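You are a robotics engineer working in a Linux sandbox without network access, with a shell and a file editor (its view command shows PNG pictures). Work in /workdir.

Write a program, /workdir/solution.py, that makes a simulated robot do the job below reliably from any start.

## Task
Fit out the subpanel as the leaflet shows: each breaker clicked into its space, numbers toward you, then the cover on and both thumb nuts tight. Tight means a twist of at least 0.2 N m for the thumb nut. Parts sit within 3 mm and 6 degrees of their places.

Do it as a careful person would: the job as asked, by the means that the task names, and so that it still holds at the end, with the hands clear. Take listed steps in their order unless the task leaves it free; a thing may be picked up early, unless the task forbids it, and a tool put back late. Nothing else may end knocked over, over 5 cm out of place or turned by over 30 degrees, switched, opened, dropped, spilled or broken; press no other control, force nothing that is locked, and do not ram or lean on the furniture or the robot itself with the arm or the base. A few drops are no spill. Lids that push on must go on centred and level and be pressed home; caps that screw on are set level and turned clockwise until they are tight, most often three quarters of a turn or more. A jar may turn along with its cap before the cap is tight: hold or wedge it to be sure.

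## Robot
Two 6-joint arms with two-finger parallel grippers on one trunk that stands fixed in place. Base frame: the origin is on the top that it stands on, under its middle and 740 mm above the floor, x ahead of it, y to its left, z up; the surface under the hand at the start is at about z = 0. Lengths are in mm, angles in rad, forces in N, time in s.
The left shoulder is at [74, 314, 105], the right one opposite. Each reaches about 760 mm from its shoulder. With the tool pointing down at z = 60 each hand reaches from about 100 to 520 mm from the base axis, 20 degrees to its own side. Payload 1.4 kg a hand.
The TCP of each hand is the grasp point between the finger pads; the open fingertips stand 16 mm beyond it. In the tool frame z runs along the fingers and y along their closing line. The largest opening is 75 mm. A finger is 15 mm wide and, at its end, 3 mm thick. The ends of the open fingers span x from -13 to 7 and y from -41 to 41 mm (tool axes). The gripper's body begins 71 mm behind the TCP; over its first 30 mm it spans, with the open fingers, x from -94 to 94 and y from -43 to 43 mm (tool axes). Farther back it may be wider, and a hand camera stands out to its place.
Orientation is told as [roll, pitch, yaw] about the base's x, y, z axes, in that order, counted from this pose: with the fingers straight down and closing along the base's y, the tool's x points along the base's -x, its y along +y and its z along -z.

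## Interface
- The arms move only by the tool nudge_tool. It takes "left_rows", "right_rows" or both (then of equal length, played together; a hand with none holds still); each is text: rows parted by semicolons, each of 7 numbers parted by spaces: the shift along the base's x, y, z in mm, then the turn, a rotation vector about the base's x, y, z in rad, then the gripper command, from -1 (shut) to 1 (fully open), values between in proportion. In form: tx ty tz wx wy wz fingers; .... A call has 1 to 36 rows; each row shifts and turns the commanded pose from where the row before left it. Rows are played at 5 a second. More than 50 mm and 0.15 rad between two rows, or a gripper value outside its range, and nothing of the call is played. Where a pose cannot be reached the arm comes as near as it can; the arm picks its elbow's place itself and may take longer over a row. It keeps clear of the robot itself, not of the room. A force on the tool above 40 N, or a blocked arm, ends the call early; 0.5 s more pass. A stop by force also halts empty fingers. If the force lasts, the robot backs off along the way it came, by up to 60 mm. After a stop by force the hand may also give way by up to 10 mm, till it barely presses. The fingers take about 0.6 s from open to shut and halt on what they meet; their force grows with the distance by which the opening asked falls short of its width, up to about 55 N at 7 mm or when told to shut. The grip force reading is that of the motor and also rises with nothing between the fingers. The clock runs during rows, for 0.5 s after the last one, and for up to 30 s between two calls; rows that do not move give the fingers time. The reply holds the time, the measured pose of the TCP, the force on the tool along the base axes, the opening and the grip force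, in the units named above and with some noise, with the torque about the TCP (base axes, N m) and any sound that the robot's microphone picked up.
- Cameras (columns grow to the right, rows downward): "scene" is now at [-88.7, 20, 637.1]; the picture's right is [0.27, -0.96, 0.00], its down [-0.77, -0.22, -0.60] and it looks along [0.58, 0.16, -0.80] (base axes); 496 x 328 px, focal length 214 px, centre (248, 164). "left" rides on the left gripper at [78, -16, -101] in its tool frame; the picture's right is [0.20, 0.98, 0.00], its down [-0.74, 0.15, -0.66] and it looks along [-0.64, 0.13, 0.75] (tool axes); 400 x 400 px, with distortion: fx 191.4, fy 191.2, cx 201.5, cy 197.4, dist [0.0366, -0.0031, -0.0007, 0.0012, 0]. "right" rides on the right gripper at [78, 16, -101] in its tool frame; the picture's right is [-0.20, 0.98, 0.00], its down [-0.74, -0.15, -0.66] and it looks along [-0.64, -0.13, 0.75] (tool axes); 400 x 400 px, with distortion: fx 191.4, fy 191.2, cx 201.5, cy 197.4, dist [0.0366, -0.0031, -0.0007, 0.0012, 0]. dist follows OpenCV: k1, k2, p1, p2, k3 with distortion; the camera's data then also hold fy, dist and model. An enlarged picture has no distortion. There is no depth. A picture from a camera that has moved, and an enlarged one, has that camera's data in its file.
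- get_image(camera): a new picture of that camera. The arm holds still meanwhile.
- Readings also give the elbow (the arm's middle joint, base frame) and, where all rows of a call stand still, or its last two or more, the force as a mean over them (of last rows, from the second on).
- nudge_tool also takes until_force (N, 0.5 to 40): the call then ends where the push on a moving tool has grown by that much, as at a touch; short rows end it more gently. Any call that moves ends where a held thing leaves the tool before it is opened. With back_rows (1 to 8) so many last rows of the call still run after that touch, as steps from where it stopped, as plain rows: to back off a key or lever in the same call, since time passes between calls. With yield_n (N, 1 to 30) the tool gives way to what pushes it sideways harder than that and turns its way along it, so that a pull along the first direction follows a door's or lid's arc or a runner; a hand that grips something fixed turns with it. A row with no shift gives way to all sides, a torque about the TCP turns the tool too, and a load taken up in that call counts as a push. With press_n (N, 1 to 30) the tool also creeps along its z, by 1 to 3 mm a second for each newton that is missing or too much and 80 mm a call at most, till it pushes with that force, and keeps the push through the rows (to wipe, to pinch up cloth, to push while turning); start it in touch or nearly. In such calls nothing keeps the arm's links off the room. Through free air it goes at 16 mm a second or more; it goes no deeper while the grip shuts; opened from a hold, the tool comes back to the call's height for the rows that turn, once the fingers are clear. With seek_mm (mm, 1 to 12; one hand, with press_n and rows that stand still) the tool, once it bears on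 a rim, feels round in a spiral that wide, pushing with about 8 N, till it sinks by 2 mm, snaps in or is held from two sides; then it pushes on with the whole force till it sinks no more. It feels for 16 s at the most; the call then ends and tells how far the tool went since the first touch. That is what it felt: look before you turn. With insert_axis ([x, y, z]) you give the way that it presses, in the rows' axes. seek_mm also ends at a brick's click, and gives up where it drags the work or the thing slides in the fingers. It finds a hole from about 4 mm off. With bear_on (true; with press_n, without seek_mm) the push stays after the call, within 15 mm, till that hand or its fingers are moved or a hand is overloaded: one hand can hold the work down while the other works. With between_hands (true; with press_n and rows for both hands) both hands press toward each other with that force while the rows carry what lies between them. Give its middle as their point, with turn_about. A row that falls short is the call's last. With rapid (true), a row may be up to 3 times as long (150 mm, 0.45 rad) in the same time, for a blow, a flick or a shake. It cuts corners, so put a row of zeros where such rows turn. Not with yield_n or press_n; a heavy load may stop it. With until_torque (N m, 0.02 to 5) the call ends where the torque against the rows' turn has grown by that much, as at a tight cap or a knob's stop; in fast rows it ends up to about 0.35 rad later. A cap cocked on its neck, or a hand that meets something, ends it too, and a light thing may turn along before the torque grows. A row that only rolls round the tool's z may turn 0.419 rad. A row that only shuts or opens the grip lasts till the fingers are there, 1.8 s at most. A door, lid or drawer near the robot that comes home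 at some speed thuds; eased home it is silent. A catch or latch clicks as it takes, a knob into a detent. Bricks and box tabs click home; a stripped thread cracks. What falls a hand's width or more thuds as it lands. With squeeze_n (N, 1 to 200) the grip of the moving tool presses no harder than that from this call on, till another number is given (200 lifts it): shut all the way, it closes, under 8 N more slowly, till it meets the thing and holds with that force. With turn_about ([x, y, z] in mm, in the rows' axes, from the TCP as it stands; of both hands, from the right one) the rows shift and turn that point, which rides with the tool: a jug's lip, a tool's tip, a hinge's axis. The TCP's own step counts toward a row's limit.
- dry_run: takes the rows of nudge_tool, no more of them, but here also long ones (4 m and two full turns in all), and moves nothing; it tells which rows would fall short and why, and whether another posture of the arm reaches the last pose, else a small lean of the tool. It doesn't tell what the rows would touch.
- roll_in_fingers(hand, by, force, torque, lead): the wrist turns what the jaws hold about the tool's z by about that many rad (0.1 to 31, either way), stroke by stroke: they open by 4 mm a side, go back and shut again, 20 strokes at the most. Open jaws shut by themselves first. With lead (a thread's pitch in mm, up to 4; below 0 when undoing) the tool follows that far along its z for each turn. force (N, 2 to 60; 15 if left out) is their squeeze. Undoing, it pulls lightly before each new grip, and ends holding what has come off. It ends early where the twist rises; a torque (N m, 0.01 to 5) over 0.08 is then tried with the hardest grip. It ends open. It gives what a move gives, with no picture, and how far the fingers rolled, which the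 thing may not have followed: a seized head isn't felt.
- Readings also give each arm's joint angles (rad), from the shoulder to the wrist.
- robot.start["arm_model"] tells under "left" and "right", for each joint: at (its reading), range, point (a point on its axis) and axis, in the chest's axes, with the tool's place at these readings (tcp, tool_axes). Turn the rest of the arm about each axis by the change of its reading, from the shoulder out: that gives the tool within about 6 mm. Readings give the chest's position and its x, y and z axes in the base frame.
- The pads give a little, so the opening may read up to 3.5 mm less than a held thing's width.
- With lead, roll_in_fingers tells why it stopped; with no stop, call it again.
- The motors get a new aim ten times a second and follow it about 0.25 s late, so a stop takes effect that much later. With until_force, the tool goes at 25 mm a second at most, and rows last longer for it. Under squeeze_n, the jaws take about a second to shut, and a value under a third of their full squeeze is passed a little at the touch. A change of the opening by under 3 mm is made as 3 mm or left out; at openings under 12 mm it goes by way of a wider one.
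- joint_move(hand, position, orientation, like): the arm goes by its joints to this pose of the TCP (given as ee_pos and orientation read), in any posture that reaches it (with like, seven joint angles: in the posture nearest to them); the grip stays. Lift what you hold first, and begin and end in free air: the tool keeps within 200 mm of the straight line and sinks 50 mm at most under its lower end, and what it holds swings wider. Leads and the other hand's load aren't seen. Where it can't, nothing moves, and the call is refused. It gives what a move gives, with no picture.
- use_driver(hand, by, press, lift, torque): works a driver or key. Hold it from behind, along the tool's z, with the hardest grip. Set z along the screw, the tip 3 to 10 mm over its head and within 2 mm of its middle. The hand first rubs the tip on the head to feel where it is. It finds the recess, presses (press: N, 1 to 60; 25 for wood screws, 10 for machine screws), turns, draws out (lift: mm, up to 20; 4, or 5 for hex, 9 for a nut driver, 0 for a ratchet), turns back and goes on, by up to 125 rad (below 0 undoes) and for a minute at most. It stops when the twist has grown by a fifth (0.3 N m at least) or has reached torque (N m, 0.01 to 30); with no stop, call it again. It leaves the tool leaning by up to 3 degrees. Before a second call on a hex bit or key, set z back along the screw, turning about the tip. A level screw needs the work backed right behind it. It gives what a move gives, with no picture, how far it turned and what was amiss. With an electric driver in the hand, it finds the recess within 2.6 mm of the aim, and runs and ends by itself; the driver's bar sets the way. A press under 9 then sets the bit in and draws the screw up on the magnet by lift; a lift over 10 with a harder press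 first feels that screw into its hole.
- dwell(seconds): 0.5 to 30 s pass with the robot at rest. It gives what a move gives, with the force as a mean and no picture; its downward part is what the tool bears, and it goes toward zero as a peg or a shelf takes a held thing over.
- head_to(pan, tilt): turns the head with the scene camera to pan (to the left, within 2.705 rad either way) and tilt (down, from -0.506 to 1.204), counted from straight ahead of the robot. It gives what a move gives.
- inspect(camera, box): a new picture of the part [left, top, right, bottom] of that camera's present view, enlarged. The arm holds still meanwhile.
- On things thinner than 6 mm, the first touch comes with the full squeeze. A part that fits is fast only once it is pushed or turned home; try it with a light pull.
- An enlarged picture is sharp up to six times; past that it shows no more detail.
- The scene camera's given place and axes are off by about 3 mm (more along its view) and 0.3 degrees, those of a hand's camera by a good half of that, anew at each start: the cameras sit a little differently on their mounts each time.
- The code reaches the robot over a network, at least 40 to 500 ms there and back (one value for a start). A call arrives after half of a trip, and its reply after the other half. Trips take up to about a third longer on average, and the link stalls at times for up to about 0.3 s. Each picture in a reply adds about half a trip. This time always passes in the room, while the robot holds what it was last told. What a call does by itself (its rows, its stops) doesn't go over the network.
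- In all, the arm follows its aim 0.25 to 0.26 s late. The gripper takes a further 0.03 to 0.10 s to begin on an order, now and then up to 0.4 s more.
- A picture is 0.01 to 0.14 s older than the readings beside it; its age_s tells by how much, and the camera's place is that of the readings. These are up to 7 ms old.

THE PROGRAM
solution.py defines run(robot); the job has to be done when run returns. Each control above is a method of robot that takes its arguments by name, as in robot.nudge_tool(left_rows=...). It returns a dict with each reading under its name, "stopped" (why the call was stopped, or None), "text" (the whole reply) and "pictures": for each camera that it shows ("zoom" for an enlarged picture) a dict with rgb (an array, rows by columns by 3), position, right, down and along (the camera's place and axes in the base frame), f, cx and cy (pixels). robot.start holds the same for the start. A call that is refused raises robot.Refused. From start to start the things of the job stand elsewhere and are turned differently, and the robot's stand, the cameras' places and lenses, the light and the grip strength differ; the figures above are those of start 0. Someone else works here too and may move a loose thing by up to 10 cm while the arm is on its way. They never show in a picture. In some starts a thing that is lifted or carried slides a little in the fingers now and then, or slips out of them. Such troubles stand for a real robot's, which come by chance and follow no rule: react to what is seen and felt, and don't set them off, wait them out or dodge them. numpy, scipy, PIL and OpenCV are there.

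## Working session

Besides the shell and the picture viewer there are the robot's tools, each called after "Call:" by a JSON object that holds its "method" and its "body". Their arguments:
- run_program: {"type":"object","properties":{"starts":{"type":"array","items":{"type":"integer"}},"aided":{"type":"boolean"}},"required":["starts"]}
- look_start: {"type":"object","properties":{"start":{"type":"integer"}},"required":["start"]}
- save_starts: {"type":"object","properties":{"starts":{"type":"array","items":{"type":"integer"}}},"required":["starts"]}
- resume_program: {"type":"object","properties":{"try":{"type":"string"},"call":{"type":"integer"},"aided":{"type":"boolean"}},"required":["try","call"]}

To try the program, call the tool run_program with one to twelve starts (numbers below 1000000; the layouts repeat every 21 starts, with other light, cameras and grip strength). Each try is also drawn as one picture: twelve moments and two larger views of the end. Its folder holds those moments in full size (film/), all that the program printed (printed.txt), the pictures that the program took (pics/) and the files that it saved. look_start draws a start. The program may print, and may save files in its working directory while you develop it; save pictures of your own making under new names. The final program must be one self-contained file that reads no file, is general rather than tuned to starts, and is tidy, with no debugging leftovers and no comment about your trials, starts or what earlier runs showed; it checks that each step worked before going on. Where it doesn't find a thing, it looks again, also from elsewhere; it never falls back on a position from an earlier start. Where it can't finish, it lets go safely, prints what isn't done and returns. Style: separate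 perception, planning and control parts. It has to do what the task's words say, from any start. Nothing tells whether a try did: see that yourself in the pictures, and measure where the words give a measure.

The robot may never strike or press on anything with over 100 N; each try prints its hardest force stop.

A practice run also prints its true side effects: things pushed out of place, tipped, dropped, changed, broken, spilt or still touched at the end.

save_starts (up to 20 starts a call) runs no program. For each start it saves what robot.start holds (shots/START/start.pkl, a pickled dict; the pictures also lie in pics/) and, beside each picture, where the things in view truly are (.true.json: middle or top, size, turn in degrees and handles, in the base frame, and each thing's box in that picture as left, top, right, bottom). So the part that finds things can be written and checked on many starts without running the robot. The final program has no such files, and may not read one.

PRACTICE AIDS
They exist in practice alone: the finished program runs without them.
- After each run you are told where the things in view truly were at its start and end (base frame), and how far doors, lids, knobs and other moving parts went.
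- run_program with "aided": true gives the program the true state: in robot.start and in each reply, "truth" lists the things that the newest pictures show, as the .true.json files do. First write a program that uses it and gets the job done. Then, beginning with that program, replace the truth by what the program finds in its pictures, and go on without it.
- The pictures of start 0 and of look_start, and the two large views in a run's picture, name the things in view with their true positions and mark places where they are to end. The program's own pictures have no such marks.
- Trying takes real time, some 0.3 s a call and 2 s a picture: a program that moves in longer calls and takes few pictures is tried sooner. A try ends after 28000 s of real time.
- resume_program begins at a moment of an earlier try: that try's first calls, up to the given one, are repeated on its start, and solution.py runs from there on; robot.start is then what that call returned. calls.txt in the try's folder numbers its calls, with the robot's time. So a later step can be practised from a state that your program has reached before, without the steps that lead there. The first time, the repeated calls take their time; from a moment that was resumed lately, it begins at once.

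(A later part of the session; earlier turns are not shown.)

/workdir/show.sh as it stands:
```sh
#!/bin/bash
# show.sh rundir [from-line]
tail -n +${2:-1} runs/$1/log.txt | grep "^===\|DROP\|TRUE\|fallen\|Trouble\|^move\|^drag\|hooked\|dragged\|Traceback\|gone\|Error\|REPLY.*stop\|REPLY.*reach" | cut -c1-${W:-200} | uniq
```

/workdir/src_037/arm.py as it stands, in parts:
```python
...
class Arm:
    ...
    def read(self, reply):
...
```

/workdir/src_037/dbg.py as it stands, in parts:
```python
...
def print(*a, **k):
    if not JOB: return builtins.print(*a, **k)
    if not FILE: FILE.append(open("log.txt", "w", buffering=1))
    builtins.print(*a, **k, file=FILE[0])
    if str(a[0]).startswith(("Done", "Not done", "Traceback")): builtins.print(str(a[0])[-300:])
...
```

```bash
cd /workdir
grep -h "^Done" runs/038_*/printed.txt | tr ' ' '\n' | grep : | sed 's/\/.*//' | sort | uniq -c
for s in 2 10 15 5; do echo "#### $s"; W=135 ./show.sh 038_start$s | grep -v "^===" | awk '/DROP/{buf=""} {buf=buf"\n"$0; all[NR]=buf} END{}1' > /tmp/s$s.txt; done
python3 - <<'E'
for s,k in ((2,4),(10,2),(15,0),(5,3),(5,4)):
    parts=open(f'/tmp/s{s}.txt').read().split('DROP')[1:]
    print('####',s); print('\n'.join(parts[k].split('\n')[:15]))
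E
```

```text
      3 blue:ok
      1 green:FAIL
     10 green:ok
      4 nut:FAIL
     32 nut:ok
      2 red:ok
     12 white:ok
     10 yellow:ok
#### 2
#### 10
#### 15
#### 5
#### 2
 yellow [458.7 587.1  53.8]
TRUE 456 yellow last [458.7 587.1  53.8] []
fallen yellow [486.2 625.6  15.8] [100.  -3.   4.] 194 0.73 0.69 83 [86, 82, 85, 86, 85, 83, 2, 86, 86, 84]
move yellow C1.6 [535.5 618.   12. ] 
move yellow A-0.8 [444. 618.   0.] 
move yellow B0.3 [416. 618.   0.] 
move yellow A0.2 None 
move blue A0.2 None 

#### 10
 nut [146.    7.5  50.1]
TRUE 311 nut last [146.    7.5  50.1] []
fallen nut [131.3   8.9   9.6] [-50. -83.  24.] 179 0.77 0.75 96 [82, 90, 90, 85, 81, 85, 81, 88, 89, 89, 87, 90, 81]
move nut B-2.9 [220.   2.  16.] 
move nut A-2.4 [213.4  -1.8  17.1] 
move nut A2.6 [254.6   5.8  17.1] 
move nut A3.1 [220.    2.   16.1] 
move nut A-2.4 [213.4  -1.8  17.1] 
move nut A2.6 [254.6   5.8  17.1] 
move nut A3.1 [220.    2.   16.1] 
move nut A-2.4 [213.4  -1.8  17.1] 
move nut B2.6 [254.6   5.8  17.1] 
move nut A3.1 [220.    2.   16.1] 
move nut A-2.9 [220.    2.   16.1] 
move nut A3.1 [220.    2.   16.1] 
#### 15
 nut [224.9 115.3  29. ]
TRUE 47 nut last [224.9 115.3  29. ] [([331.0, 49.0, 8.0], -141.0, 0), ([246.0, 141.0, 14.0], 135.0, 141)]
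fallen nut [238.6 144.5   9.4] [-78. -57.  25.] 149 0.69 0.65 114 [81, 82, 78, 81, 82, 81, 81, 80, 2, 80, 78, 66, 64]
move nut B-0.1 [388. 114.   0.] 
Trouble with nut again: the nut is no longer where it was.
TRUE 63 nut last [233.9 134.6  12.6] [([331.0, 49.0, 8.0], -141.0, 0), ([246.0, 141.0, 14.0], 135.0, 141)]
fallen nut [243.1 146.6   9.1] [ 43. -87.  23.] 119 0.73 0.72 112 [87, 79, 75, 86, 80, 83, 79, 82, 0, 0, 72, 0, 61]
move nut B-0.4 [388. 114.   0.] 
Trouble with nut again: the nut is no longer where it was.
TRUE 79 nut last [249.6 157.2  12.6] [([331.0, 49.0, 8.0], -141.0, 0), ([246.0, 141.0, 14.0], 135.0, 141)]
fallen nut [247.  148.1   8.7] [-20. -79.  57.] 106 0.74 0.72 118 [83, 83, 84, 78, 87, 83, 83, 77, 0, 87, 0, 0, 74]
move nut A0.8 [388. 114.   0.] 
Trouble with nut again: the nut is no longer where it was.
TRUE 95 nut last [244.3 147.3  12.6] [([331.0, 49.0, 8.0], -141.0, 0), ([246.0, 141.0, 14.0], 135.0, 141)]
fallen nut [248.3 148.5   9.8] [-47.  67.  58.] 103 0.73 0.71 134 [80, 86, 77, 85, 86, 82, 84, 85, 54, 86, 0, 0, 72]
#### 5
 green [124.1 132.9  56.2]
TRUE 402 green last [124.1 132.9  56.2] [([91.0, 92.0, 25.0], -41.0, 90)]
fallen green [87.  85.9 30.8] [-100.    2.    0.] 245 0.52 0.47 78 [34, 19, 15, 65, 51, 58, 26, 35, -12, 64, 60, 53]
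TRUE 408 green last [122.4  85.5  30.8] [([91.0, 92.0, 25.0], -41.0, 90)]
fallen green [82.8 88.  29.2] [-100.    1.    1.] 201 0.64 0.65 95 [78, 71, 78, 78, 71, 40, 78, 78, 78, 71]
Trouble with green again: the green is out of reach.
TRUE 418 green last [118.9  87.6  24.7] [([91.0, 92.0, 25.0], -41.0, 90)]
fallen green [83.5 90.6 28.6] [-100.    7.   -1.] 187 0.56 0.62 67 [68, 60, 65, 68, 36, 40, 69, 66, 66, 63]
Trouble with green again: the green is out of reach.
TRUE 430 green last [117.9  88.3  24.7] [([91.0, 92.0, 25.0], -41.0, 90)]
fallen green [83.4 90.9 29.3] [-100.    4.   -1.] 193 0.53 0.57 69 [62, 62, 61, 65, 50, 41, 64, 66, 63, 61]
TRUE 436 green last [118.9  91.2  29.5] [([91.0, 92.0, 25.0], -41.0, 90)]
fallen green [83.3 88.3 28.8] [-100.    1.    1.] 209 0.63 0.64 96 [76, 75, 71, 77, 43, 42, 75, 75, 75, 70]
Trouble with green again: the green is out of reach.
TRUE 446 green last [119.3  87.8  24.7] [([91.0, 92.0, 25.0], -41.0, 90)]
#### 5
 nut [ 149.7 -106.3   77. ]
TRUE 537 nut last [ 149.7 -106.3   77. ] [([433.0, -93.0, 8.0], -125.0, 0), ([212.0, -75.0, 8.0], 157.0, 180)]
fallen nut [201.1 -79.    8.7] [  -6.   -2. -100.] 146 0.67 0.66 155 [75, 77, 75, 81, 74, -12, 80, 73, 80, 81]
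move nut A2.7 [ 282.6 -106.2   17.1] 
Trouble with nut again: the nut is no longer where it was.
TRUE 553 nut last [204.3 -78.7  21.5] [([433.0, -93.0, 8.0], -125.0, 0), ([212.0, -75.0, 8.0], 157.0, 180)]
fallen nut [205.8 -81.3   7.5] [ 26.  17. -95.] 184 0.71 0.70 107 [76, 75, 83, 80, 82, 80, 81, 84, 85, 85, 84, 84, 83]
move nut A2.6 [ 282.8 -106.1   15.2] 
Trouble with nut again: the nut is no longer where it was.
TRUE 569 nut last [200.7 -74.3   0. ] [([433.0, -93.0, 8.0], -125.0, 0), ([212.0, -75.0, 8.0], 157.0, 180)]
fallen nut [204.8 -78.5   9.4] [34. 32. 88.] 176 0.73 0.72 114 [82, 81, 78, 80, 81, 75, 81, 81, 86, 86, 80, 79, 84]
move nut A2.6 [ 282.8 -106.1   15.2] 
move nut A0.2 None 
move nut A2.7 [ 282.6 -106.2   17.1] 
move nut A-2.4 [143.9 -82.   15.2] 
```

```bash
cd /workdir && cat build.sh && wc -l src/*.py && cat src/dbg.py src/harness.py
```

```text
#!/bin/bash
# ./build.sh [state.pkl] [exp.py]
cd /workdir; cat src/kin.py src/dbg.py src/cam.py src/fit.py src/models.py src/find.py src/fallen.py src/eyes.py src/plan.py src/arm.py src/job.py src/harness.py > solution.py
for f in "$@"; do case $f in *.pkl) echo "RESUME = '$(base64 -w0 $f)'" >> solution.py;; *) cat $f >> solution.py;; esac; done
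python3 -c "import solution"
   216 src/arm.py
    52 src/cam.py
    26 src/dbg.py
   218 src/eyes.py
   150 src/fallen.py
   186 src/find.py
   275 src/fit.py
    54 src/harness.py
   621 src/job.py
   122 src/kin.py
   127 src/models.py
   560 src/plan.py
  2607 total
np.set_printoptions(precision=1,suppress=True,linewidth=160)
def dg(t): return np.r_[t[:3],np.degrees(t[3:])]
def odd(reply):
    return {k:v for k,v in reply.items() if not k.startswith(('left_','right_','chest','head','left j','right j')) and k not in('text','pictures','truth','time_s','arm_model','age_s','camera','stops so far') and not k.startswith("stopped in") and v != "" and v is not None}
def desc(g):
    z=g.T[:3,2]; y=g.held[:3,1]; sk=np.linalg.norm(rotvec(g.T[:3,:3]@g.held[:3,:3].T))
    return ('A' if abs(y[1])>.7 else 'C' if abs(y[2])>.7 else 'B')+f'{np.arccos(np.clip(-z[2],-1,1))*np.sign(-g.T[2,0]):.1f}'+(f's{sk:.1f}' if sk>.01 else '')
LOG = []
import builtins, pickle, zlib
TRUTH, JOB, ZOOMS, FILE = [], [], [], []
def print(*a, **k):
    if not JOB: return builtins.print(*a, **k)
    if not FILE: FILE.append(open("log.txt", "w", buffering=1))
    builtins.print(*a, **k, file=FILE[0])
    if str(a[0]).startswith(("Done", "Not done", "Traceback")): builtins.print(str(a[0])[-300:])
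def pack(v): return dict(rgb=v.rgb, T=v.T, f=v.f, centre=v.centre, dist=v.dist, robot=[([(s.vertices, s.colour) for s in ss], T) for ss, T in v.robot])
def keep_zoom(eyes, point):
    if TRUTH: ZOOMS.append(eyes.hand_view(point * [1, 1, 0] + np.array([[0, 0, 0], [0, 0, 90]]), 70))
def keep(eyes, views, kind, last):
    if not JOB: return
    n = eyes.robot.n
    true = {tuple(t["centre"]): t for m, t in TRUTH if m > n - 8 and kind in t["name"]}
    print("TRUE", n, kind, "last", last[:3, 3], [(t["centre"], t["yaw"], t["tilt"]) for t in true.values()])
    mark(JOB[0], "seek")
    open(f"seek_{n}_{kind}.pkl", "wb").write(zlib.compress(pickle.dumps(dict(views=[pack(v) for v in views], zooms=[pack(v) for v in ZOOMS], kind=kind, last=last, true=list(true.values()), things=[(t.kind, t.T) for t in eyes.things]))))
    ZOOMS.clear()


# ---- development harness ----
import pickle, base64, zlib, traceback
RESUME = None
EXPERIMENT = None
class Counted:
    def __init__(self, robot, start, n):
        self._r, self.start, self.n, self.Refused = robot, start, n, robot.Refused
    def __getattr__(self, name):
        f = getattr(self._r, name)
        def call(**kw):
            reply = f(**kw)
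            self.n += 1
            self.t = reply.get("time_s")
            for t in reply.get("truth") or []: TRUTH.append((self.n, t))
            return reply
        return call
ARM_KEYS = "errors errors_cov q command opening drag load snaps pops least_gap".split()
def mark(job, name):
    r = job.eyes.robot
    if not isinstance(r, Counted): return
    h = job.hand
    st = dict(n=r.n, start={k: v for k, v in r.start.items() if k != 'pictures'}, done=job.done, side=job.arm.side, table=job.planner.table,
              things=[dict(t.__dict__, failed=[], aim=None) for t in job.eyes.things],
              gone=[dict(t.__dict__, failed=[], aim=None) for t in job.eyes.gone],
              arms={a.side: {k: getattr(a, k) for k in ARM_KEYS} for a in job.arms},
              hand=None if h.thing is None else (job.eyes.things.index(h.thing), dict(h.grip.__dict__), h.held, h.origin))
    st['start']['pictures'] = {k: dict(v, rgb=np.zeros(v['rgb'].shape, np.uint8)) for k, v in r.start['pictures'].items()}
    open(f"state_{name}_{r.n}.pkl", "wb").write(zlib.compress(pickle.dumps(st)))
def restore(robot, st):
    job = Job(Counted(robot, st['start'], st['n']))
    job.arms.sort(key=lambda a: a.side != st['side'])
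    for d in st['things']:
        t = Thing(d['kind'], d['T'], d['doubt']); t.__dict__.update(d); job.eyes.things.append(t)
    for d in st.get('gone', []):
        t = Thing(d['kind'], d['T'], d['doubt']); job.eyes.gone.append(t)
    for a in job.arms:
        a.__dict__.update(st['arms'][a.side]); a.read(robot.start)
    job.planner = Planner(*job.arms, job.eyes.things); job.planner.table = st['table']
    job.hand = Hand(job.arm, job.eyes, job.planner); job.done = st['done']
    if st['hand']:
        i, g, held, *o = st['hand']; h = job.hand
        h.thing, h.held = job.eyes.things[i], held; h.origin = o[0] if o else h.thing.T
        h.grip = Grip(0, 0, 0, 0); h.grip.__dict__.update(g if isinstance(g, dict) else GRIPS[h.thing.kind][0].__dict__)
    job.eyes.area = WITHIN_REACH & (job.planner.on_table(GRID) > -30)
    return job
def run(robot):
    job = Job(Counted(robot, robot.start, 0)) if RESUME is None else restore(robot, pickle.loads(zlib.decompress(base64.b64decode(RESUME))))
    JOB.append(job)
    try:
        job.carry_out() if EXPERIMENT is None else EXPERIMENT(job)
    except Exception:
        print(traceback.format_exc())
```

```bash
cd /workdir && cat src/job.py
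```

```text
from functools import partial
SPACES = [("green", 1.5), ("red", 3), ("blue", 4), ("white", 5), ("red", 6), ("yellow", 7), ("blue", 8)]
WEIGHTS = {"cover": 3.0, "nut": 0.3, "green": 1.5}


def raised(T, height):
    return pose(None, UP * height) @ T


class Hand:
    """Takes, carries and puts down things with the working arm."""

    def __init__(self, arm, eyes, planner):
        self.arm, self.eyes, self.planner = arm, eyes, planner
        self.thing, self.grip, self.held, self.origin = None, None, None, None

    def follow(self, path, **options):
        if path is None:
            raise Trouble("no way for the arm")
        arrived = self.arm.follow(path, **options)
        if self.thing is not None:
            self.thing.T = self.arm.pose() @ self.held
        if not arrived:
            raise Trouble("the arm was stopped")

    def note_loss(self):
        """If the held thing has left the fingers, have it sought from where that happened."""
        arm = self.arm
        if self.thing is not None and arm.gap < arm.least_gap:
            self.thing.T = arm.pose() @ self.held
            self.eyes.lose(self.thing)
            self.thing, arm.load, arm.least_gap = None, None, -1.0

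    def go(self, T, speed=35.0):
        """Go to a tool pose round everything that is in the way, leaning if the reach demands it."""
        arm, goal = self.arm, self.planner.reach(T)
        load = None if self.thing is None else (self.thing.kind, self.held)
        way = None if goal is None else self.planner.route(arm.q, goal, max(arm.gap, arm.opening), load, [self.thing])
        if load and way and len(way) > 1: print("  via", [arm.pose(q)[:3, 3].round() for q in way])  #D
        arm.drag += 0.5 * (Arm.DRAG - arm.drag)
        self.follow(way, speed=speed)

    def slide(self, T, speed=10.0, **options):
        """Go straight to a tool pose."""
        self.follow(None if T is None else self.arm.line(T), speed=speed, **options)

    def rise(self, height=55.0):
        """Go straight up as far as the reach allows, then on by leaning."""
        start = self.arm.pose()
        for first in (height, 25.0, 12.0, 0.0):
            path, top = self.arm.line(raised(start, first)), self.planner.above(start, height)
            if path is not None:
                return self.follow(path + ([] if top is None or first == height else [self.arm.solve(top)[0]]), speed=12)

    def let_go(self, wider=16.0):
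        """Ease off and open the fingers."""
        arm = self.arm
        self.thing, arm.load, arm.least_gap = None, None, -1.0
        arm.follow([arm.q], rest=0)
        arm.open_to(min(max(arm.gap + wider, 38), FULL_GAP), 2)

    def approach(self, thing, tool):
        """Look at a thing from above the pose in which the tool is to meet it. Gives its pose as seen."""
        self.go(self.planner.above(tool, 55))
        seen = self.eyes.look_at(thing)
        if seen is None:
            raise Trouble(f"the {thing.kind} is no longer where it was")
        return seen

    def grasp(self, thing, grip, seen):
        arm, tool = self.arm, seen @ grip.T
        near = backed(tool, 28) if arm.line(backed(tool, 28)) else self.planner.above(tool, 28)
        self.slide(near, speed=15)
        arm.settle(near, PAD, tolerance=1.5, tries=2)
        self.slide(backed(tool, 4), speed=8)
        arm.settle(backed(tool, 4), PAD, tolerance=1.1, tries=3)
        for _ in range(2):
            self.slide(tool, speed=5)
            miss = apply(tool, PAD) - apply(arm.pose(), PAD)
            print("grasp", thing.kind, miss, arm.force)  #D
            if miss[2] > -6.5:
                break
        else:
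            raise Trouble("the fingers came down on something")
        self.origin = thing.T
        self.close(thing, grip, seen)
        self.rise(40)
        print("lifted", arm.gap, arm.force, 'lag', (arm.command - arm.motor - arm.sag(arm.q)) * 1000)  #D
        self.see_load(spread(2, 2) if grip.steady else spread(3, [4, 4, 0.1 if thing.kind == "nut" else 12]))

    def close(self, thing, grip, seen):
        """Shut the fingers on a thing that lies at the pose seen."""
        arm = self.arm
        arm.open_to(0, 2)
        if abs(arm.gap - grip.width) > (3.5 if grip.steady else 9):
            print("gap", arm.gap)  #D
            arm.open_to(grip.opening)
            raise Trouble("the grip missed")
        held = inv(arm.pose()) @ seen @ grip.T @ inv(grip.held)
        held[1, 3] = inv(grip.held)[1, 3]
        self.thing, self.grip, self.held = thing, grip, held
        arm.load, arm.least_gap = (WEIGHTS.get(thing.kind, 0.8), apply(held, [0, 0, 10])), 0.5 * grip.width

    def holds_well(self, sunk=7.0):
        """Whether the thing still lies in the fingers about as it was meant to, or at most so much lower."""
        off = apply(inv(self.held), PAD) - apply(self.grip.held, PAD)
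        print("  off", off, dg(twist_between(self.grip.held, inv(self.held)))[3:])  #D
        turned = np.linalg.norm(twist_between(self.grip.held, inv(self.held))[3:])
        return self.thing.kind == "nut" or turned < 0.3 and (self.thing.kind == "cover" or off[0] > -3.5 and off[2] < sunk)

    def lower(self, seat, beyond):
        """Lower the held thing gently onto a seat. Gives how far off the seat it came to rest."""
        self.slide(raised(seat, -beyond) @ inv(self.held), speed=6)
        miss = twist_between(seat, self.thing.T)
        print("  down", dg(miss), self.arm.force)  #D
        return miss

    def press_home(self, seat, grip, aside, latched):
        """Press a breaker down by its shoulders, so far aside of its middle, until so many breakers are latched.
        It takes only when it stands straight, so the last pushes rock it."""
        arm = self.arm
        tip = np.array([np.clip(-1 - 60 * grip.T[2, 0], -7, 5), 0, 17.5])
        tool = seat @ pose(None, (aside - apply(grip.T, tip)[0], 0, 0)) @ grip.T
        self.slide(raised(tool, 3), speed=5)
        arm.settle(raised(tool, 3), tip, tolerance=1.2, tries=2)
        self.slide(raised(tool, -3), speed=5)
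        for down, across in ((15, -0.5), (21, -0.5), (27, -0.5), (29, -3), (29, 3), (33, 0), (33, -5), (33, 5)):
            if arm.snaps - arm.pops < latched or down == 15:
                arm.press(seat[:3, :3] @ [across, 0, -down], tip, 3)
                print("  press", down, across, apply(inv(seat) @ arm.pose(), tip), arm.force)  #D
        for down in (10, 0):
            arm.press(-down * UP, tip, 2)

    def twist(self, path, torque, push):
        """Turn the gripped nut along a stroke. Gives whether it stood firm against this torque three times running."""
        arm, firm, slow = self.arm, 0, True
        for _ in range(12):
            start = arm.roll()
            ahead = [q for q in path if arm.roll(q) > start + 0.03]
            if len(ahead) < 3 or arm.gap < 20 or firm == 3:
                break
            arm.follow(ahead[:3] if slow else ahead, speed=7 if slow else 15, rest=0,
                       until_torque=torque if slow else 0.2, push=(-push * UP, PAD))
            slow = "torque" in arm.halt
            firm = firm + 1 if slow and arm.roll() - start < 0.15 else 0
        return firm == 3

    def tighten(self, nut, seat):
        """Turn a nut clockwise, stroke by stroke, until it is down on its seat and stands firm."""
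        arm, planner = self.arm, self.planner
        grip, turns = max(((grip, planner.stroke(nut, seat, grip.T, 44)) for grip in TWISTING), key=lambda way: len(way[1]) // 4)
        if len(turns) < 8:
            raise Trouble("the nut can't be turned from here")
        if np.linalg.norm(apply(arm.pose(), PAD) - apply(seat @ grip.T, PAD)) > 15:
            arm.open_to(44, 1)
            self.go(planner.above(turns[-1] @ grip.T, 30))
        at, turned, firm, jams = raised(seat, nut.T[2, 3] - seat[2, 3]), 0.0, False, 0

        def stroke():
            return [arm.solve(pose(None, (at[:3, 3] - seat[:3, 3]) * [1, 1, 0]) @ T @ grip.T)[0] for T in turns]

        def grasp_at(q):
            arm.settle(arm.pose(q), PAD, tolerance=2.0, tries=2)
            arm.open_to(0, 2)
            return abs(arm.gap - grip.width) < 3.5

        for count in range(int(60 / (0.1 * len(turns)))):
            self.follow([q for q in stroke()[::-1] if arm.roll(q) < arm.roll()] or stroke()[:1])
            if count % 3 == 0 or firm:
                at = self.eyes.look_at_nut(nut, raised(seat, max(at[2, 3] - seat[2, 3] - turned / (2 * np.pi), 0)))
                if at is None:
                    self.eyes.lose(nut)
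                    raise Trouble("the nut isn't on its stud")
                nut.T, turned = raised(seat, at[2, 3] - seat[2, 3]), 0.0
                print("  height %.1f" % (at[2, 3] - seat[2, 3]))  #D
            if firm and at[2, 3] < seat[2, 3] + 2.5:
                nut.T = seat
                return self.rise(45)
            if firm:
                jams, firm = jams + 1, False
                if jams > 2:
                    raise Trouble("the nut jams above its seat")
                for _ in range(jams):
                    self.follow(stroke())
                    if grasp_at(stroke()[-1]):
                        arm.follow(stroke()[::-1], speed=15, push=(2 * UP, PAD))
                    self.let_go(44 - arm.gap)
            if grasp_at(stroke()[0]):
                start, loose = arm.roll(), count >= 3 and at[2, 3] > seat[2, 3] + THREAD_Z - TIGHT_Z - 0.8
                firm = self.twist(stroke(), 0.33 if count * len(turns) < 450 else 0.24, 5.0 * loose)
                turned += arm.roll() - start
                print("  stroke", count, "%.1f" % turned, firm, arm.gap, apply(inv(seat) @ arm.pose(), PAD))  #D
            self.let_go(44 - arm.gap)
        raise Trouble("the nut doesn't come tight")

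    def see_load(self, cov, view=None):
        """Measure how the thing lies in the fingers."""
        view = view or self.eyes.view_of(self.thing)
        around = carried(cov, inv(pose(None, apply(inv(self.held), PAD))))
        held = self.eyes.in_hand(view, self.thing, self.held, around)
        if held is None:
            held = self.eyes.in_hand(view, self.thing, self.held, 9 * around)
        if held is not None:
            self.held = held
        self.thing.T = self.arm.pose() @ self.held

    def put_down(self, spot):
        arm, thing = self.arm, self.thing
        self.go(self.planner.above(spot @ inv(self.held), 25))
        self.see_load(spread(1.5, 2))
        tool = spot @ inv(self.held)
        self.slide(raised(tool, 8))
        arm.settle(raised(tool, 8), self.held[:3, 3], tolerance=2, tries=2)
        self.slide(raised(tool, -4), speed=5)
        thing.T, thing.failed = settled(thing.kind, spot, 0.45), []
        thing.seen_at(arm.pose() @ self.held, 4.0 if np.allclose(spot[2, 2], 1) else 7.0)
        self.let_go()
        self.rise()

    def drag(self, cover):
        """Hook the shut fingers into the cover's slot and draw it nearer."""
        arm, plan = self.arm, self.planner.drag_for(cover)
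        if plan is not None:
            arm.open_to(0, 1)
            self.approach(cover, plan[0])
            plan = self.planner.drag_for(cover)
        if plan is None:
            raise Trouble("the cover is out of reach")
        tool, shift = plan
        tip, way = FINGERTIP[(FINGERTIP @ tool[2, :3]).argmin()], unit(shift)
        point = apply(inv(cover.T) @ tool, tip) * [1.1, 0, 0]
        print("drag", apply(inv(cover.T) @ tool, tip), shift, np.arccos(-tool[2, 2]), tool[2, :2])  #D
        self.go(raised(tool, 34))
        arm.settle(raised(tool, 26), tip, tolerance=2.0, tries=3)
        self.slide(raised(tool, -3), speed=6)
        start = arm.pose()
        print("  hooked", apply(inv(cover.T) @ start, tip), arm.force)  #D
        self.follow(arm.line(pose(None, shift) @ tool, tool), speed=9, push=(2 * way - 3 * UP, tip))
        went = np.linalg.norm(arm.pose()[:2, 3] - start[:2, 3])
        print("  dragged", went, arm.force, apply(arm.pose(), tip)[2])  #D
        cover.T, cover.doubt = dragged(cover.T, point, way, went - 10)[-1], 16.0
        self.slide(pose(None, 3 * UP - 8 * way) @ arm.pose())
        self.rise(70)
        if self.eyes.look_at(cover) is None:
            raise Trouble("the cover isn't where it was drawn to")

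    def sweep(self, thing):
        """Lay the fingers' straight edge beside a thing that is too far to be gripped, and sweep it nearer."""
        arm, planner = self.arm, self.planner
        arm.open_to(FENCE_GAP, 1)
        seen = self.approach(thing, planner.sweep_for(thing)[0][0])
        plan = planner.sweep_for(thing)
        if plan is None:
            return
        seems = apply(seen, MIDDLES[thing.kind]) - apply(thing.T, MIDDLES[thing.kind])
        tools = raised(plan[0], np.clip(seems[2], -5, 10))
        print("sweep", thing.kind, tools[0][:3, 3], tools[0][:3, 2] * 100, tools[-1][:3, 3], seems, arm.least_bend)  #D
        self.go(planner.above(tools[0], 55))
        self.slide(tools[0])
        arm.settle(tools[0], FENCE, tolerance=3.0, tries=2)
        print("  laid", apply(arm.pose(), FENCE) - apply(tools[0], FENCE), arm.force)  #D
        mark(JOB[0], "sweep")  #D
        for k in range(0, len(tools), 5) if TRUTH else ():  #D
            self.follow([arm.solve(tools[k])[0]], speed=12)  #D
            self.eyes.hand_view()  #D
            print("    at", 5 * k, apply(arm.pose(), FENCE), np.degrees(np.arctan2(*arm.pose()[1::-1, 2])).round(), [(t["centre"], t["yaw"], t["tilt"]) for m, t in TRUTH if m == self.eyes.robot.n and thing.kind in t["name"]], swept(thing.kind, thing.T, tools, *SWEEP_ODDS[0])[k][:2, 3], np.degrees(yaw_of(swept(thing.kind, thing.T, tools, *SWEEP_ODDS[0])[k])).round())  #D
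        if TRUTH: self.follow([arm.solve(tools[-1])[0]], speed=12)  #D
        if not TRUTH:  #D
         self.follow([arm.solve(T)[0] for T in tools[::-2][::-1]], speed=12)
        print("  swept", apply(arm.pose(), FENCE) - apply(tools[-1], FENCE), arm.force, plan[1][:3, 3])  #D
        thing.T, thing.doubt, thing.failed = plan[1], 14.0, []
        self.follow([arm.solve(tools[-3])[0]])
        self.go(planner.above(raised(tools[-3], 30), 55))
        if self.eyes.look_at(thing) is None:
            raise Trouble(f"the {thing.kind} isn't where it was swept to")

    def put_away(self):
        """Put the held thing down wherever there is room for it."""
        found = self.planner.spot_for(self.thing, [(self.grip, inv(self.held))], GRIPS[self.thing.kind][:60], yaw_of(self.origin))
        self.put_down(self.origin if found is None else found[1])

    def choose(self, thing, goal):
        """The next move toward holding a thing, stretching the arm only if nothing else will do. None: draw it nearer."""
        planner = self.planner
        for self.arm.least_bend in (Arm.EASY_BEND, Arm.STRETCHED):
            move = planner.next_move(thing, goal)
            if move or (planner.drag_for if thing.kind == "cover" else planner.sweep_for)(thing):
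                return move
< truncated lines 289-313 >
...T
            print("move", item.kind, desc(grip), None if spot is None else spot[:3, 3], "!" * (self.arm.least_bend < 0.1))  #D
            offset = twist_between(planner.above(tool, 55), self.arm.pose())
            if self.arm.opening != grip.opening:
                self.arm.open_to(grip.opening, 1)
            if looked is item and not grip.is_like(item.aim, 0.22):
                item.failed.append(item.aim)
            item.aim = None
            item.failed.append(grip)
            if looked is not item or np.linalg.norm(offset[:3]) > 20 or np.linalg.norm(offset[3:]) > 0.25:
                looked, seen = item, self.approach(item, tool)
                item.aim = item.failed.pop()
                continue
            back = None if item.propped else item.T
            self.grasp(item, grip, seen)
            if spot is None and self.holds_well():
                return True
            spot, looked = back if spot is None else spot, None
            if spot is not None and planner.allows(spot @ inv(self.held), grip.opening, planner.obstacles([item])):
                self.put_down(spot)
            else:
                self.put_away()
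        return False


class Job:
    """The steps of the leaflet, each checked before the next."""

    def __init__(self, robot):
        self.robot, self.arms = robot, [Arm(robot, side) for side in ("left", "right")]
        self.eyes = Eyes(robot, self.arms)
        self.hand, self.planner, self.done = None, None, 0

    @property
    def arm(self):
        return self.arms[0]

    @property
    def panel(self):
        return self.eyes.all("panel")[0]

    def prepare(self):
        """Find everything, choose the arm, and teach it its errors over the panel."""
        eyes = self.eyes
        views = eyes.survey()
        if not eyes.all("panel") or not eyes.all("leaflet"):
            raise Trouble("the panel or its leaflet isn't in sight")
        self.arms.sort(key=lambda arm: np.linalg.norm(arm.kin.base - self.panel.T[:3, 3]))
        self.arms[1].park()
        self.planner = Planner(*self.arms, eyes.things)
        feet = [arm.kin.base[:2] for arm in self.arms]
        self.planner.table = table_outline(views, feet + [np.zeros(2)] + [thing.T[:2, 3] for thing in eyes.things])
        eyes.area = WITHIN_REACH & (self.planner.on_table(GRID) > -30)
        self.hand = Hand(self.arm, eyes, self.planner)
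        self.arm.open_to(66, 1)
        for x, lean in ((-30, 0.3), (60, 0.0)):
            tools = [self.panel.T @ flat_pose(0, 0, turn) @ pose(None, (x, 0, 0)) @ Grip(0, lean, 125, 0).T for turn in (0, np.pi)]
            self.hand.go(max(tools, key=lambda T: self.arm.solve(T)[1] + 9 * (self.planner.reach(T) is not None)))
            if eyes.sight_panel(eyes.hand_view()) is None:
                raise Trouble("the hand's camera doesn't see the panel")
        if eyes.missing():
            eyes.survey()

    def view_from_above(self, point, roll=0.0):
        """A picture of a point of the table from the hand above it, or None if the hand can't get there."""
        base, eyes = self.arm.kin.base, self.eyes
        heading = rot(UP * (np.arctan2(*(point - base)[1::-1]) + roll))
        out = (point - base) * [1, 1, 0] - 60 * heading[:, 0]
        tool = pose(heading @ TOOL_DOWN, base + unit(out) * np.clip(np.linalg.norm(out), 230, 520) + UP * 170)
        q = self.planner.reach(tool)
        if q is None or self.planner.clearance(q, FULL_GAP, self.planner.obstacles())[0] < 15:
            return None
        try:
            self.hand.go(tool)
        except Trouble:
            return None
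        view = eyes.hand_view()
        if np.linalg.norm(point[:2] - self.panel.T[:2, 3]) < 250:
            eyes.sight_panel(view)
        keep_zoom(eyes, point)  #D
        return view

    def seek(self, kind, last):
        """Look from three sides at a place for a thing that may lie there at any tilt, and again at what seems to be it."""
        eyes = self.eyes
        self.arm.open_to(FULL_GAP, 1)
        for again in (False, True):
            point = apply(last, MIDDLES[kind])
            views = [self.view_from_above(point, roll) for roll in ((1.0, -0.7, 0.2) if again else (-1.2, 1.2, 0.0))]
            views = [view for view in views if view is not None]
            last, trust = eyes.pick_out(views, kind, last) if views else (last, 0.0)
            if trust < 0.35 or trust > 0.68 and np.linalg.norm((apply(last, MIDDLES[kind]) - point)[:2]) < 70:
                break
        if trust > 0.55:
            eyes.look_at(eyes.add_fallen(kind, last))
        else:
            eyes.look_round(eyes.hand_view())

    def search(self, kind):
        """Seek what has left its place; then look all over the table until a thing of this kind is free."""
        eyes = self.eyes
        for _ in range(4):
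            if eyes.gone:
                self.seek(eyes.gone[0].kind, eyes.gone[0].T)
                eyes.gone.pop(0)
        places = apply(self.panel.T, [(x, y, 0) for x in (0, 250, -250, 430, -430) for y in (0, -190, 170)])
        for count, place in enumerate(places[self.planner.on_table(places[:, :2]) > 20]):
            if count % 5 == 0 and all(thing.fitted for thing in eyes.all(kind)):
                eyes.survey()
            if any(not thing.fitted for thing in eyes.all(kind)):
                return
            self.seek(kind, pose(None, place))
        raise Trouble(f"no {kind} is in sight")

    def fetch(self, kind, place):
        """Take a loose thing of a kind, to be set at a place in the panel: one that lies on it, or else the nearest."""
        if self.hand.thing is not None:
            self.hand.put_away()
        for _ in range(3):
            self.search(kind)
            thing = min((thing for thing in self.eyes.all(kind) if not thing.fitted),
                        key=lambda thing: (not thing.propped, not thing.fallen, np.linalg.norm(thing.T[:3, 3] - self.arm.kin.base)))
            if self.hand.take(thing, self.panel.T @ place):
                return thing
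        raise Trouble(f"no good grip on the {kind}")

    def sight(self, points=None):
        """Measure the panel and the held thing in one picture. Gives the panel's pose as the hand sees it."""
        hand = self.hand
        view = self.eyes.hand_view(None if points is None else apply(self.panel.T, points), 10)
        seen = self.eyes.sight_panel(view, hand.thing)
        if seen is None:
            self.eyes.track_panel()
            raise Trouble("the panel isn't where it was")
        if hand.thing is not None:
            hand.see_load(spread(1, 1.2), view)
        return seen

    def align(self, place, points=None, tolerance=0.8):
        """Bring the held thing to a pose over the panel, looking as often as needed. Gives the panel's pose as seen."""
        hand, seen = self.hand, self.sight(points)
        for _ in range(3):
            self.arm.settle(seen @ place @ inv(hand.held), hand.held[:3, 3], tolerance=0.8 * tolerance, tries=5)
            seen = self.sight(points)
            miss = twist_between(seen @ place, self.arm.pose() @ hand.held)
            print("  aligned", dg(miss))  #D
            if np.abs(miss[:2]).max() < tolerance:
                break
        return seen

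    def fit_breaker(self, colour, space):
        hand, arm = self.hand, self.arm
        place = pose(None, ((space - 4.5) * PITCH, 0, SEAT_Z))
        breaker = self.fetch(colour, place)
        aside = pose(None, (min(space - 1.5, 1) * 11, 0, 0))
        hand.go(raised(self.panel.T @ aside @ place, 88) @ inv(hand.held))
        hand.go(raised(self.sight() @ aside @ place, 28) @ inv(hand.held), speed=15)
        region = apply(place, [(x, y, z) for x in (-45, 45) for y in (-66, 66) for z in (0, 80)])
        for _ in range(4):
            seat = self.align(raised(place, 20), region) @ place
            if not hand.holds_well(20):
                raise Trouble("it has slid in the fingers")
            snaps, pops = arm.snaps, arm.pops
            if hand.lower(seat, 3)[2] < 5:
                grip = hand.grip
                hand.let_go(7)
                hand.press_home(seat, grip, 0 if colour == "green" else -4, snaps - pops + 1)
                if arm.snaps > snaps:
                    break
                hand.slide(raised(seat @ grip.T, 2), speed=5)
                arm.settle(raised(seat @ grip.T, 1), PAD, tolerance=1.0)
                hand.close(breaker, grip, seat)
            hand.slide(raised(seat, 24) @ inv(hand.held))
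        else:
            raise Trouble(f"the {colour} breaker doesn't click into its space")
        breaker.T, breaker.fitted = self.panel.T @ place, True
        hand.rise(45)
        self.press_loose_breakers(grip)

    def press_loose_breakers(self, grip):
        """If a catch was heard to let go, press on the fitted breakers until it takes hold again."""
        hand, arm = self.hand, self.arm
        fitted = sorted((thing for thing in self.eyes.things if thing.fitted and thing.kind in PAINT),
                        key=lambda thing: -apply(inv(self.panel.T), thing.T[:3, 3])[0])
        for breaker in fitted:
            tool = self.planner.above(breaker.T @ grip.T, 35)
            if arm.snaps - arm.pops < len(fitted) and tool is not None:
                hand.go(tool)
                seat = self.sight() @ inv(self.panel.T) @ breaker.T
                arm.settle(raised(seat @ grip.T, 20), PAD, tolerance=1.0)
                hand.press_home(seat, grip, 0, len(fitted))
                hand.rise(45)
        arm.snaps, arm.pops = len(fitted), 0

    def fit_cover(self):
        hand, arm = self.hand, self.arm
        place = pose(None, (0, 0, RIM_Z))
        cover = self.fetch("cover", place)
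        mark(self, "cover_in_hand")  #D
        hand.go(raised(self.panel.T @ place, 45) @ inv(hand.held), speed=20)
        for x, y in ((0, 0), (0, 0), (1.3, 0), (-1.3, 0), (0, 1.3), (0, -1.3)):
            seat = self.align(pose(None, (x, y, 26)) @ place, tolerance=0.7) @ pose(None, (x, y, 0)) @ place
            miss = hand.lower(seat, 5)
            if miss[2] < 6 and np.abs(miss[3:5]).max() < 0.03:
                break
            hand.slide(raised(seat, 28) @ inv(hand.held))
        else:
            raise Trouble("the cover doesn't go over its studs")
        hand.let_go()
        cover.T = self.panel.T @ place
        hand.rise(45)
        cover.fitted = True
        self.sight()

    def start_nut(self, stud):
        """Set a nut on a stud and turn it under a light push till the thread takes it. Gives the nut."""
        hand, arm, eyes = self.hand, self.arm, self.eyes
        nut = self.fetch("nut", flat_pose(*stud, 0, THREAD_Z))
        mark(self, "nut_in_hand")  #D
        hover = self.planner.stroke(nut, self.panel.T @ flat_pose(*stud, 0, STUD_Z + 15), inv(hand.held), 25)
        if not hover:
            raise Trouble("the stud is out of reach")
        place = flat_pose(*stud, yaw_of(inv(self.panel.T) @ hover[len(hover) // 8]))
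        hand.go(raised(self.panel.T @ place, STUD_Z + 28) @ inv(hand.held))
        for x, y in ((0, 0), (0, 0), (1.5, 0), (-1.5, 0), (0, 1.5), (0, -1.5)):
            foot = self.align(raised(place, STUD_Z + 14), tolerance=1.5) @ place
            view = eyes.hand_view(apply(foot, [(0, 0, TIGHT_Z), (0, 0, STUD_Z + 35)]), 12)
            hand.see_load(spread([1, 1, 0.5], 0.7), view)
            foot = eyes.sight_stud(view, foot, nut)
            aim = foot @ pose(None, (x, y, 0))
            arm.settle(raised(aim, STUD_Z + 5) @ inv(hand.held), hand.held[:3, 3], tolerance=0.6, tries=4)
            hand.lower(raised(aim, THREAD_Z), 0)
            turns = self.planner.stroke(nut, raised(aim, THREAD_Z), inv(hand.held), 25)
            path = [q for q in (arm.solve(T @ inv(hand.held))[0] for T in turns) if arm.roll(q) > arm.roll() + 0.05]
            hand.follow(path or [arm.q], push=(-4 * UP, hand.held[:3, 3]))
            miss = apply(inv(raised(foot, THREAD_Z)), nut.T[:3, 3])
            print("  started", miss)  #D
            if np.linalg.norm(miss[:2]) < 6 and miss[2] < 3:
                hand.let_go(19)
                nut.T, nut.fitted = self.panel.T @ flat_pose(*stud, 0, THREAD_Z), True
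                return nut
            hand.rise(20)
            hand.go(raised(self.panel.T @ place, STUD_Z + 20) @ inv(hand.held))
        raise Trouble("the nut doesn't go onto its stud")

    def fit_nut(self, stud):
        seat = self.panel.T @ flat_pose(*stud, 0, TIGHT_Z)
        on = [nut for nut in self.eyes.all("nut") if nut.fitted and np.linalg.norm(nut.T[:2, 3] - seat[:2, 3]) < 20]
        nut = on[0] if on else self.start_nut(stud)
        mark(self, "nut_started")  #D
        self.hand.tighten(nut, self.panel.T @ flat_pose(*stud, 0, TIGHT_Z))

    def steps(self):
        yield "finding the parts", self.prepare
        for colour, space in SPACES:
            yield f"the {colour} breaker in space {int(space)}", partial(self.fit_breaker, colour, space)
        yield "the cover", self.fit_cover
        for name, stud in zip(("first", "second"), STUDS):
            yield f"the {name} thumb nut", partial(self.fit_nut, stud)

    def recover(self):
        """Get back to an empty hand in free air."""
        hand = self.hand
        for attempt in range(3 if hand is not None else 0):
            try:
                hand.note_loss()
                if attempt == 0:
                    hand.rise(40)
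                if hand.thing is not None:
                    hand.put_away()
                return
            except (Trouble, self.robot.Refused) as trouble:
                print(f"Trouble with freeing the hand: {trouble}.")

    def attempt(self, name, step):
        """Try a step a few times. Gives whether it worked."""
        for _ in range(9):
            try:
                print("=== %s  t=%.0f" % (name, self.arm.reply["time_s"]))  #D
                step()
                return True
            except (Trouble, self.robot.Refused) as trouble:
                print(f"Trouble with {name}: {trouble}.")
                self.recover()
        return False

    def withdraw(self):
        """Leave the hand open and high above the table."""
        if self.hand is not None:
            try:
                self.hand.note_loss()
                if self.hand.thing is not None:
                    self.hand.slide(raised(self.arm.pose(), -self.hand.thing.T[2, 3]), speed=5, until_force=10)
            except Trouble:
                pass
            self.hand.let_go()
            self.attempt("clearing the hand", lambda: self.hand.rise(90))

    def carry_out(self):
        steps = list(self.steps())
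        while self.done < len(steps) and self.attempt(*steps[self.done]):
            self.done += 1
            mark(self, "step%d" % self.done)  #D
        self.withdraw()
        print("Not done: " + ", ".join(name for name, _ in steps[self.done:]) + "." if steps[self.done:] else "Done.")


def run(robot):
    Job(robot).carry_out()
```

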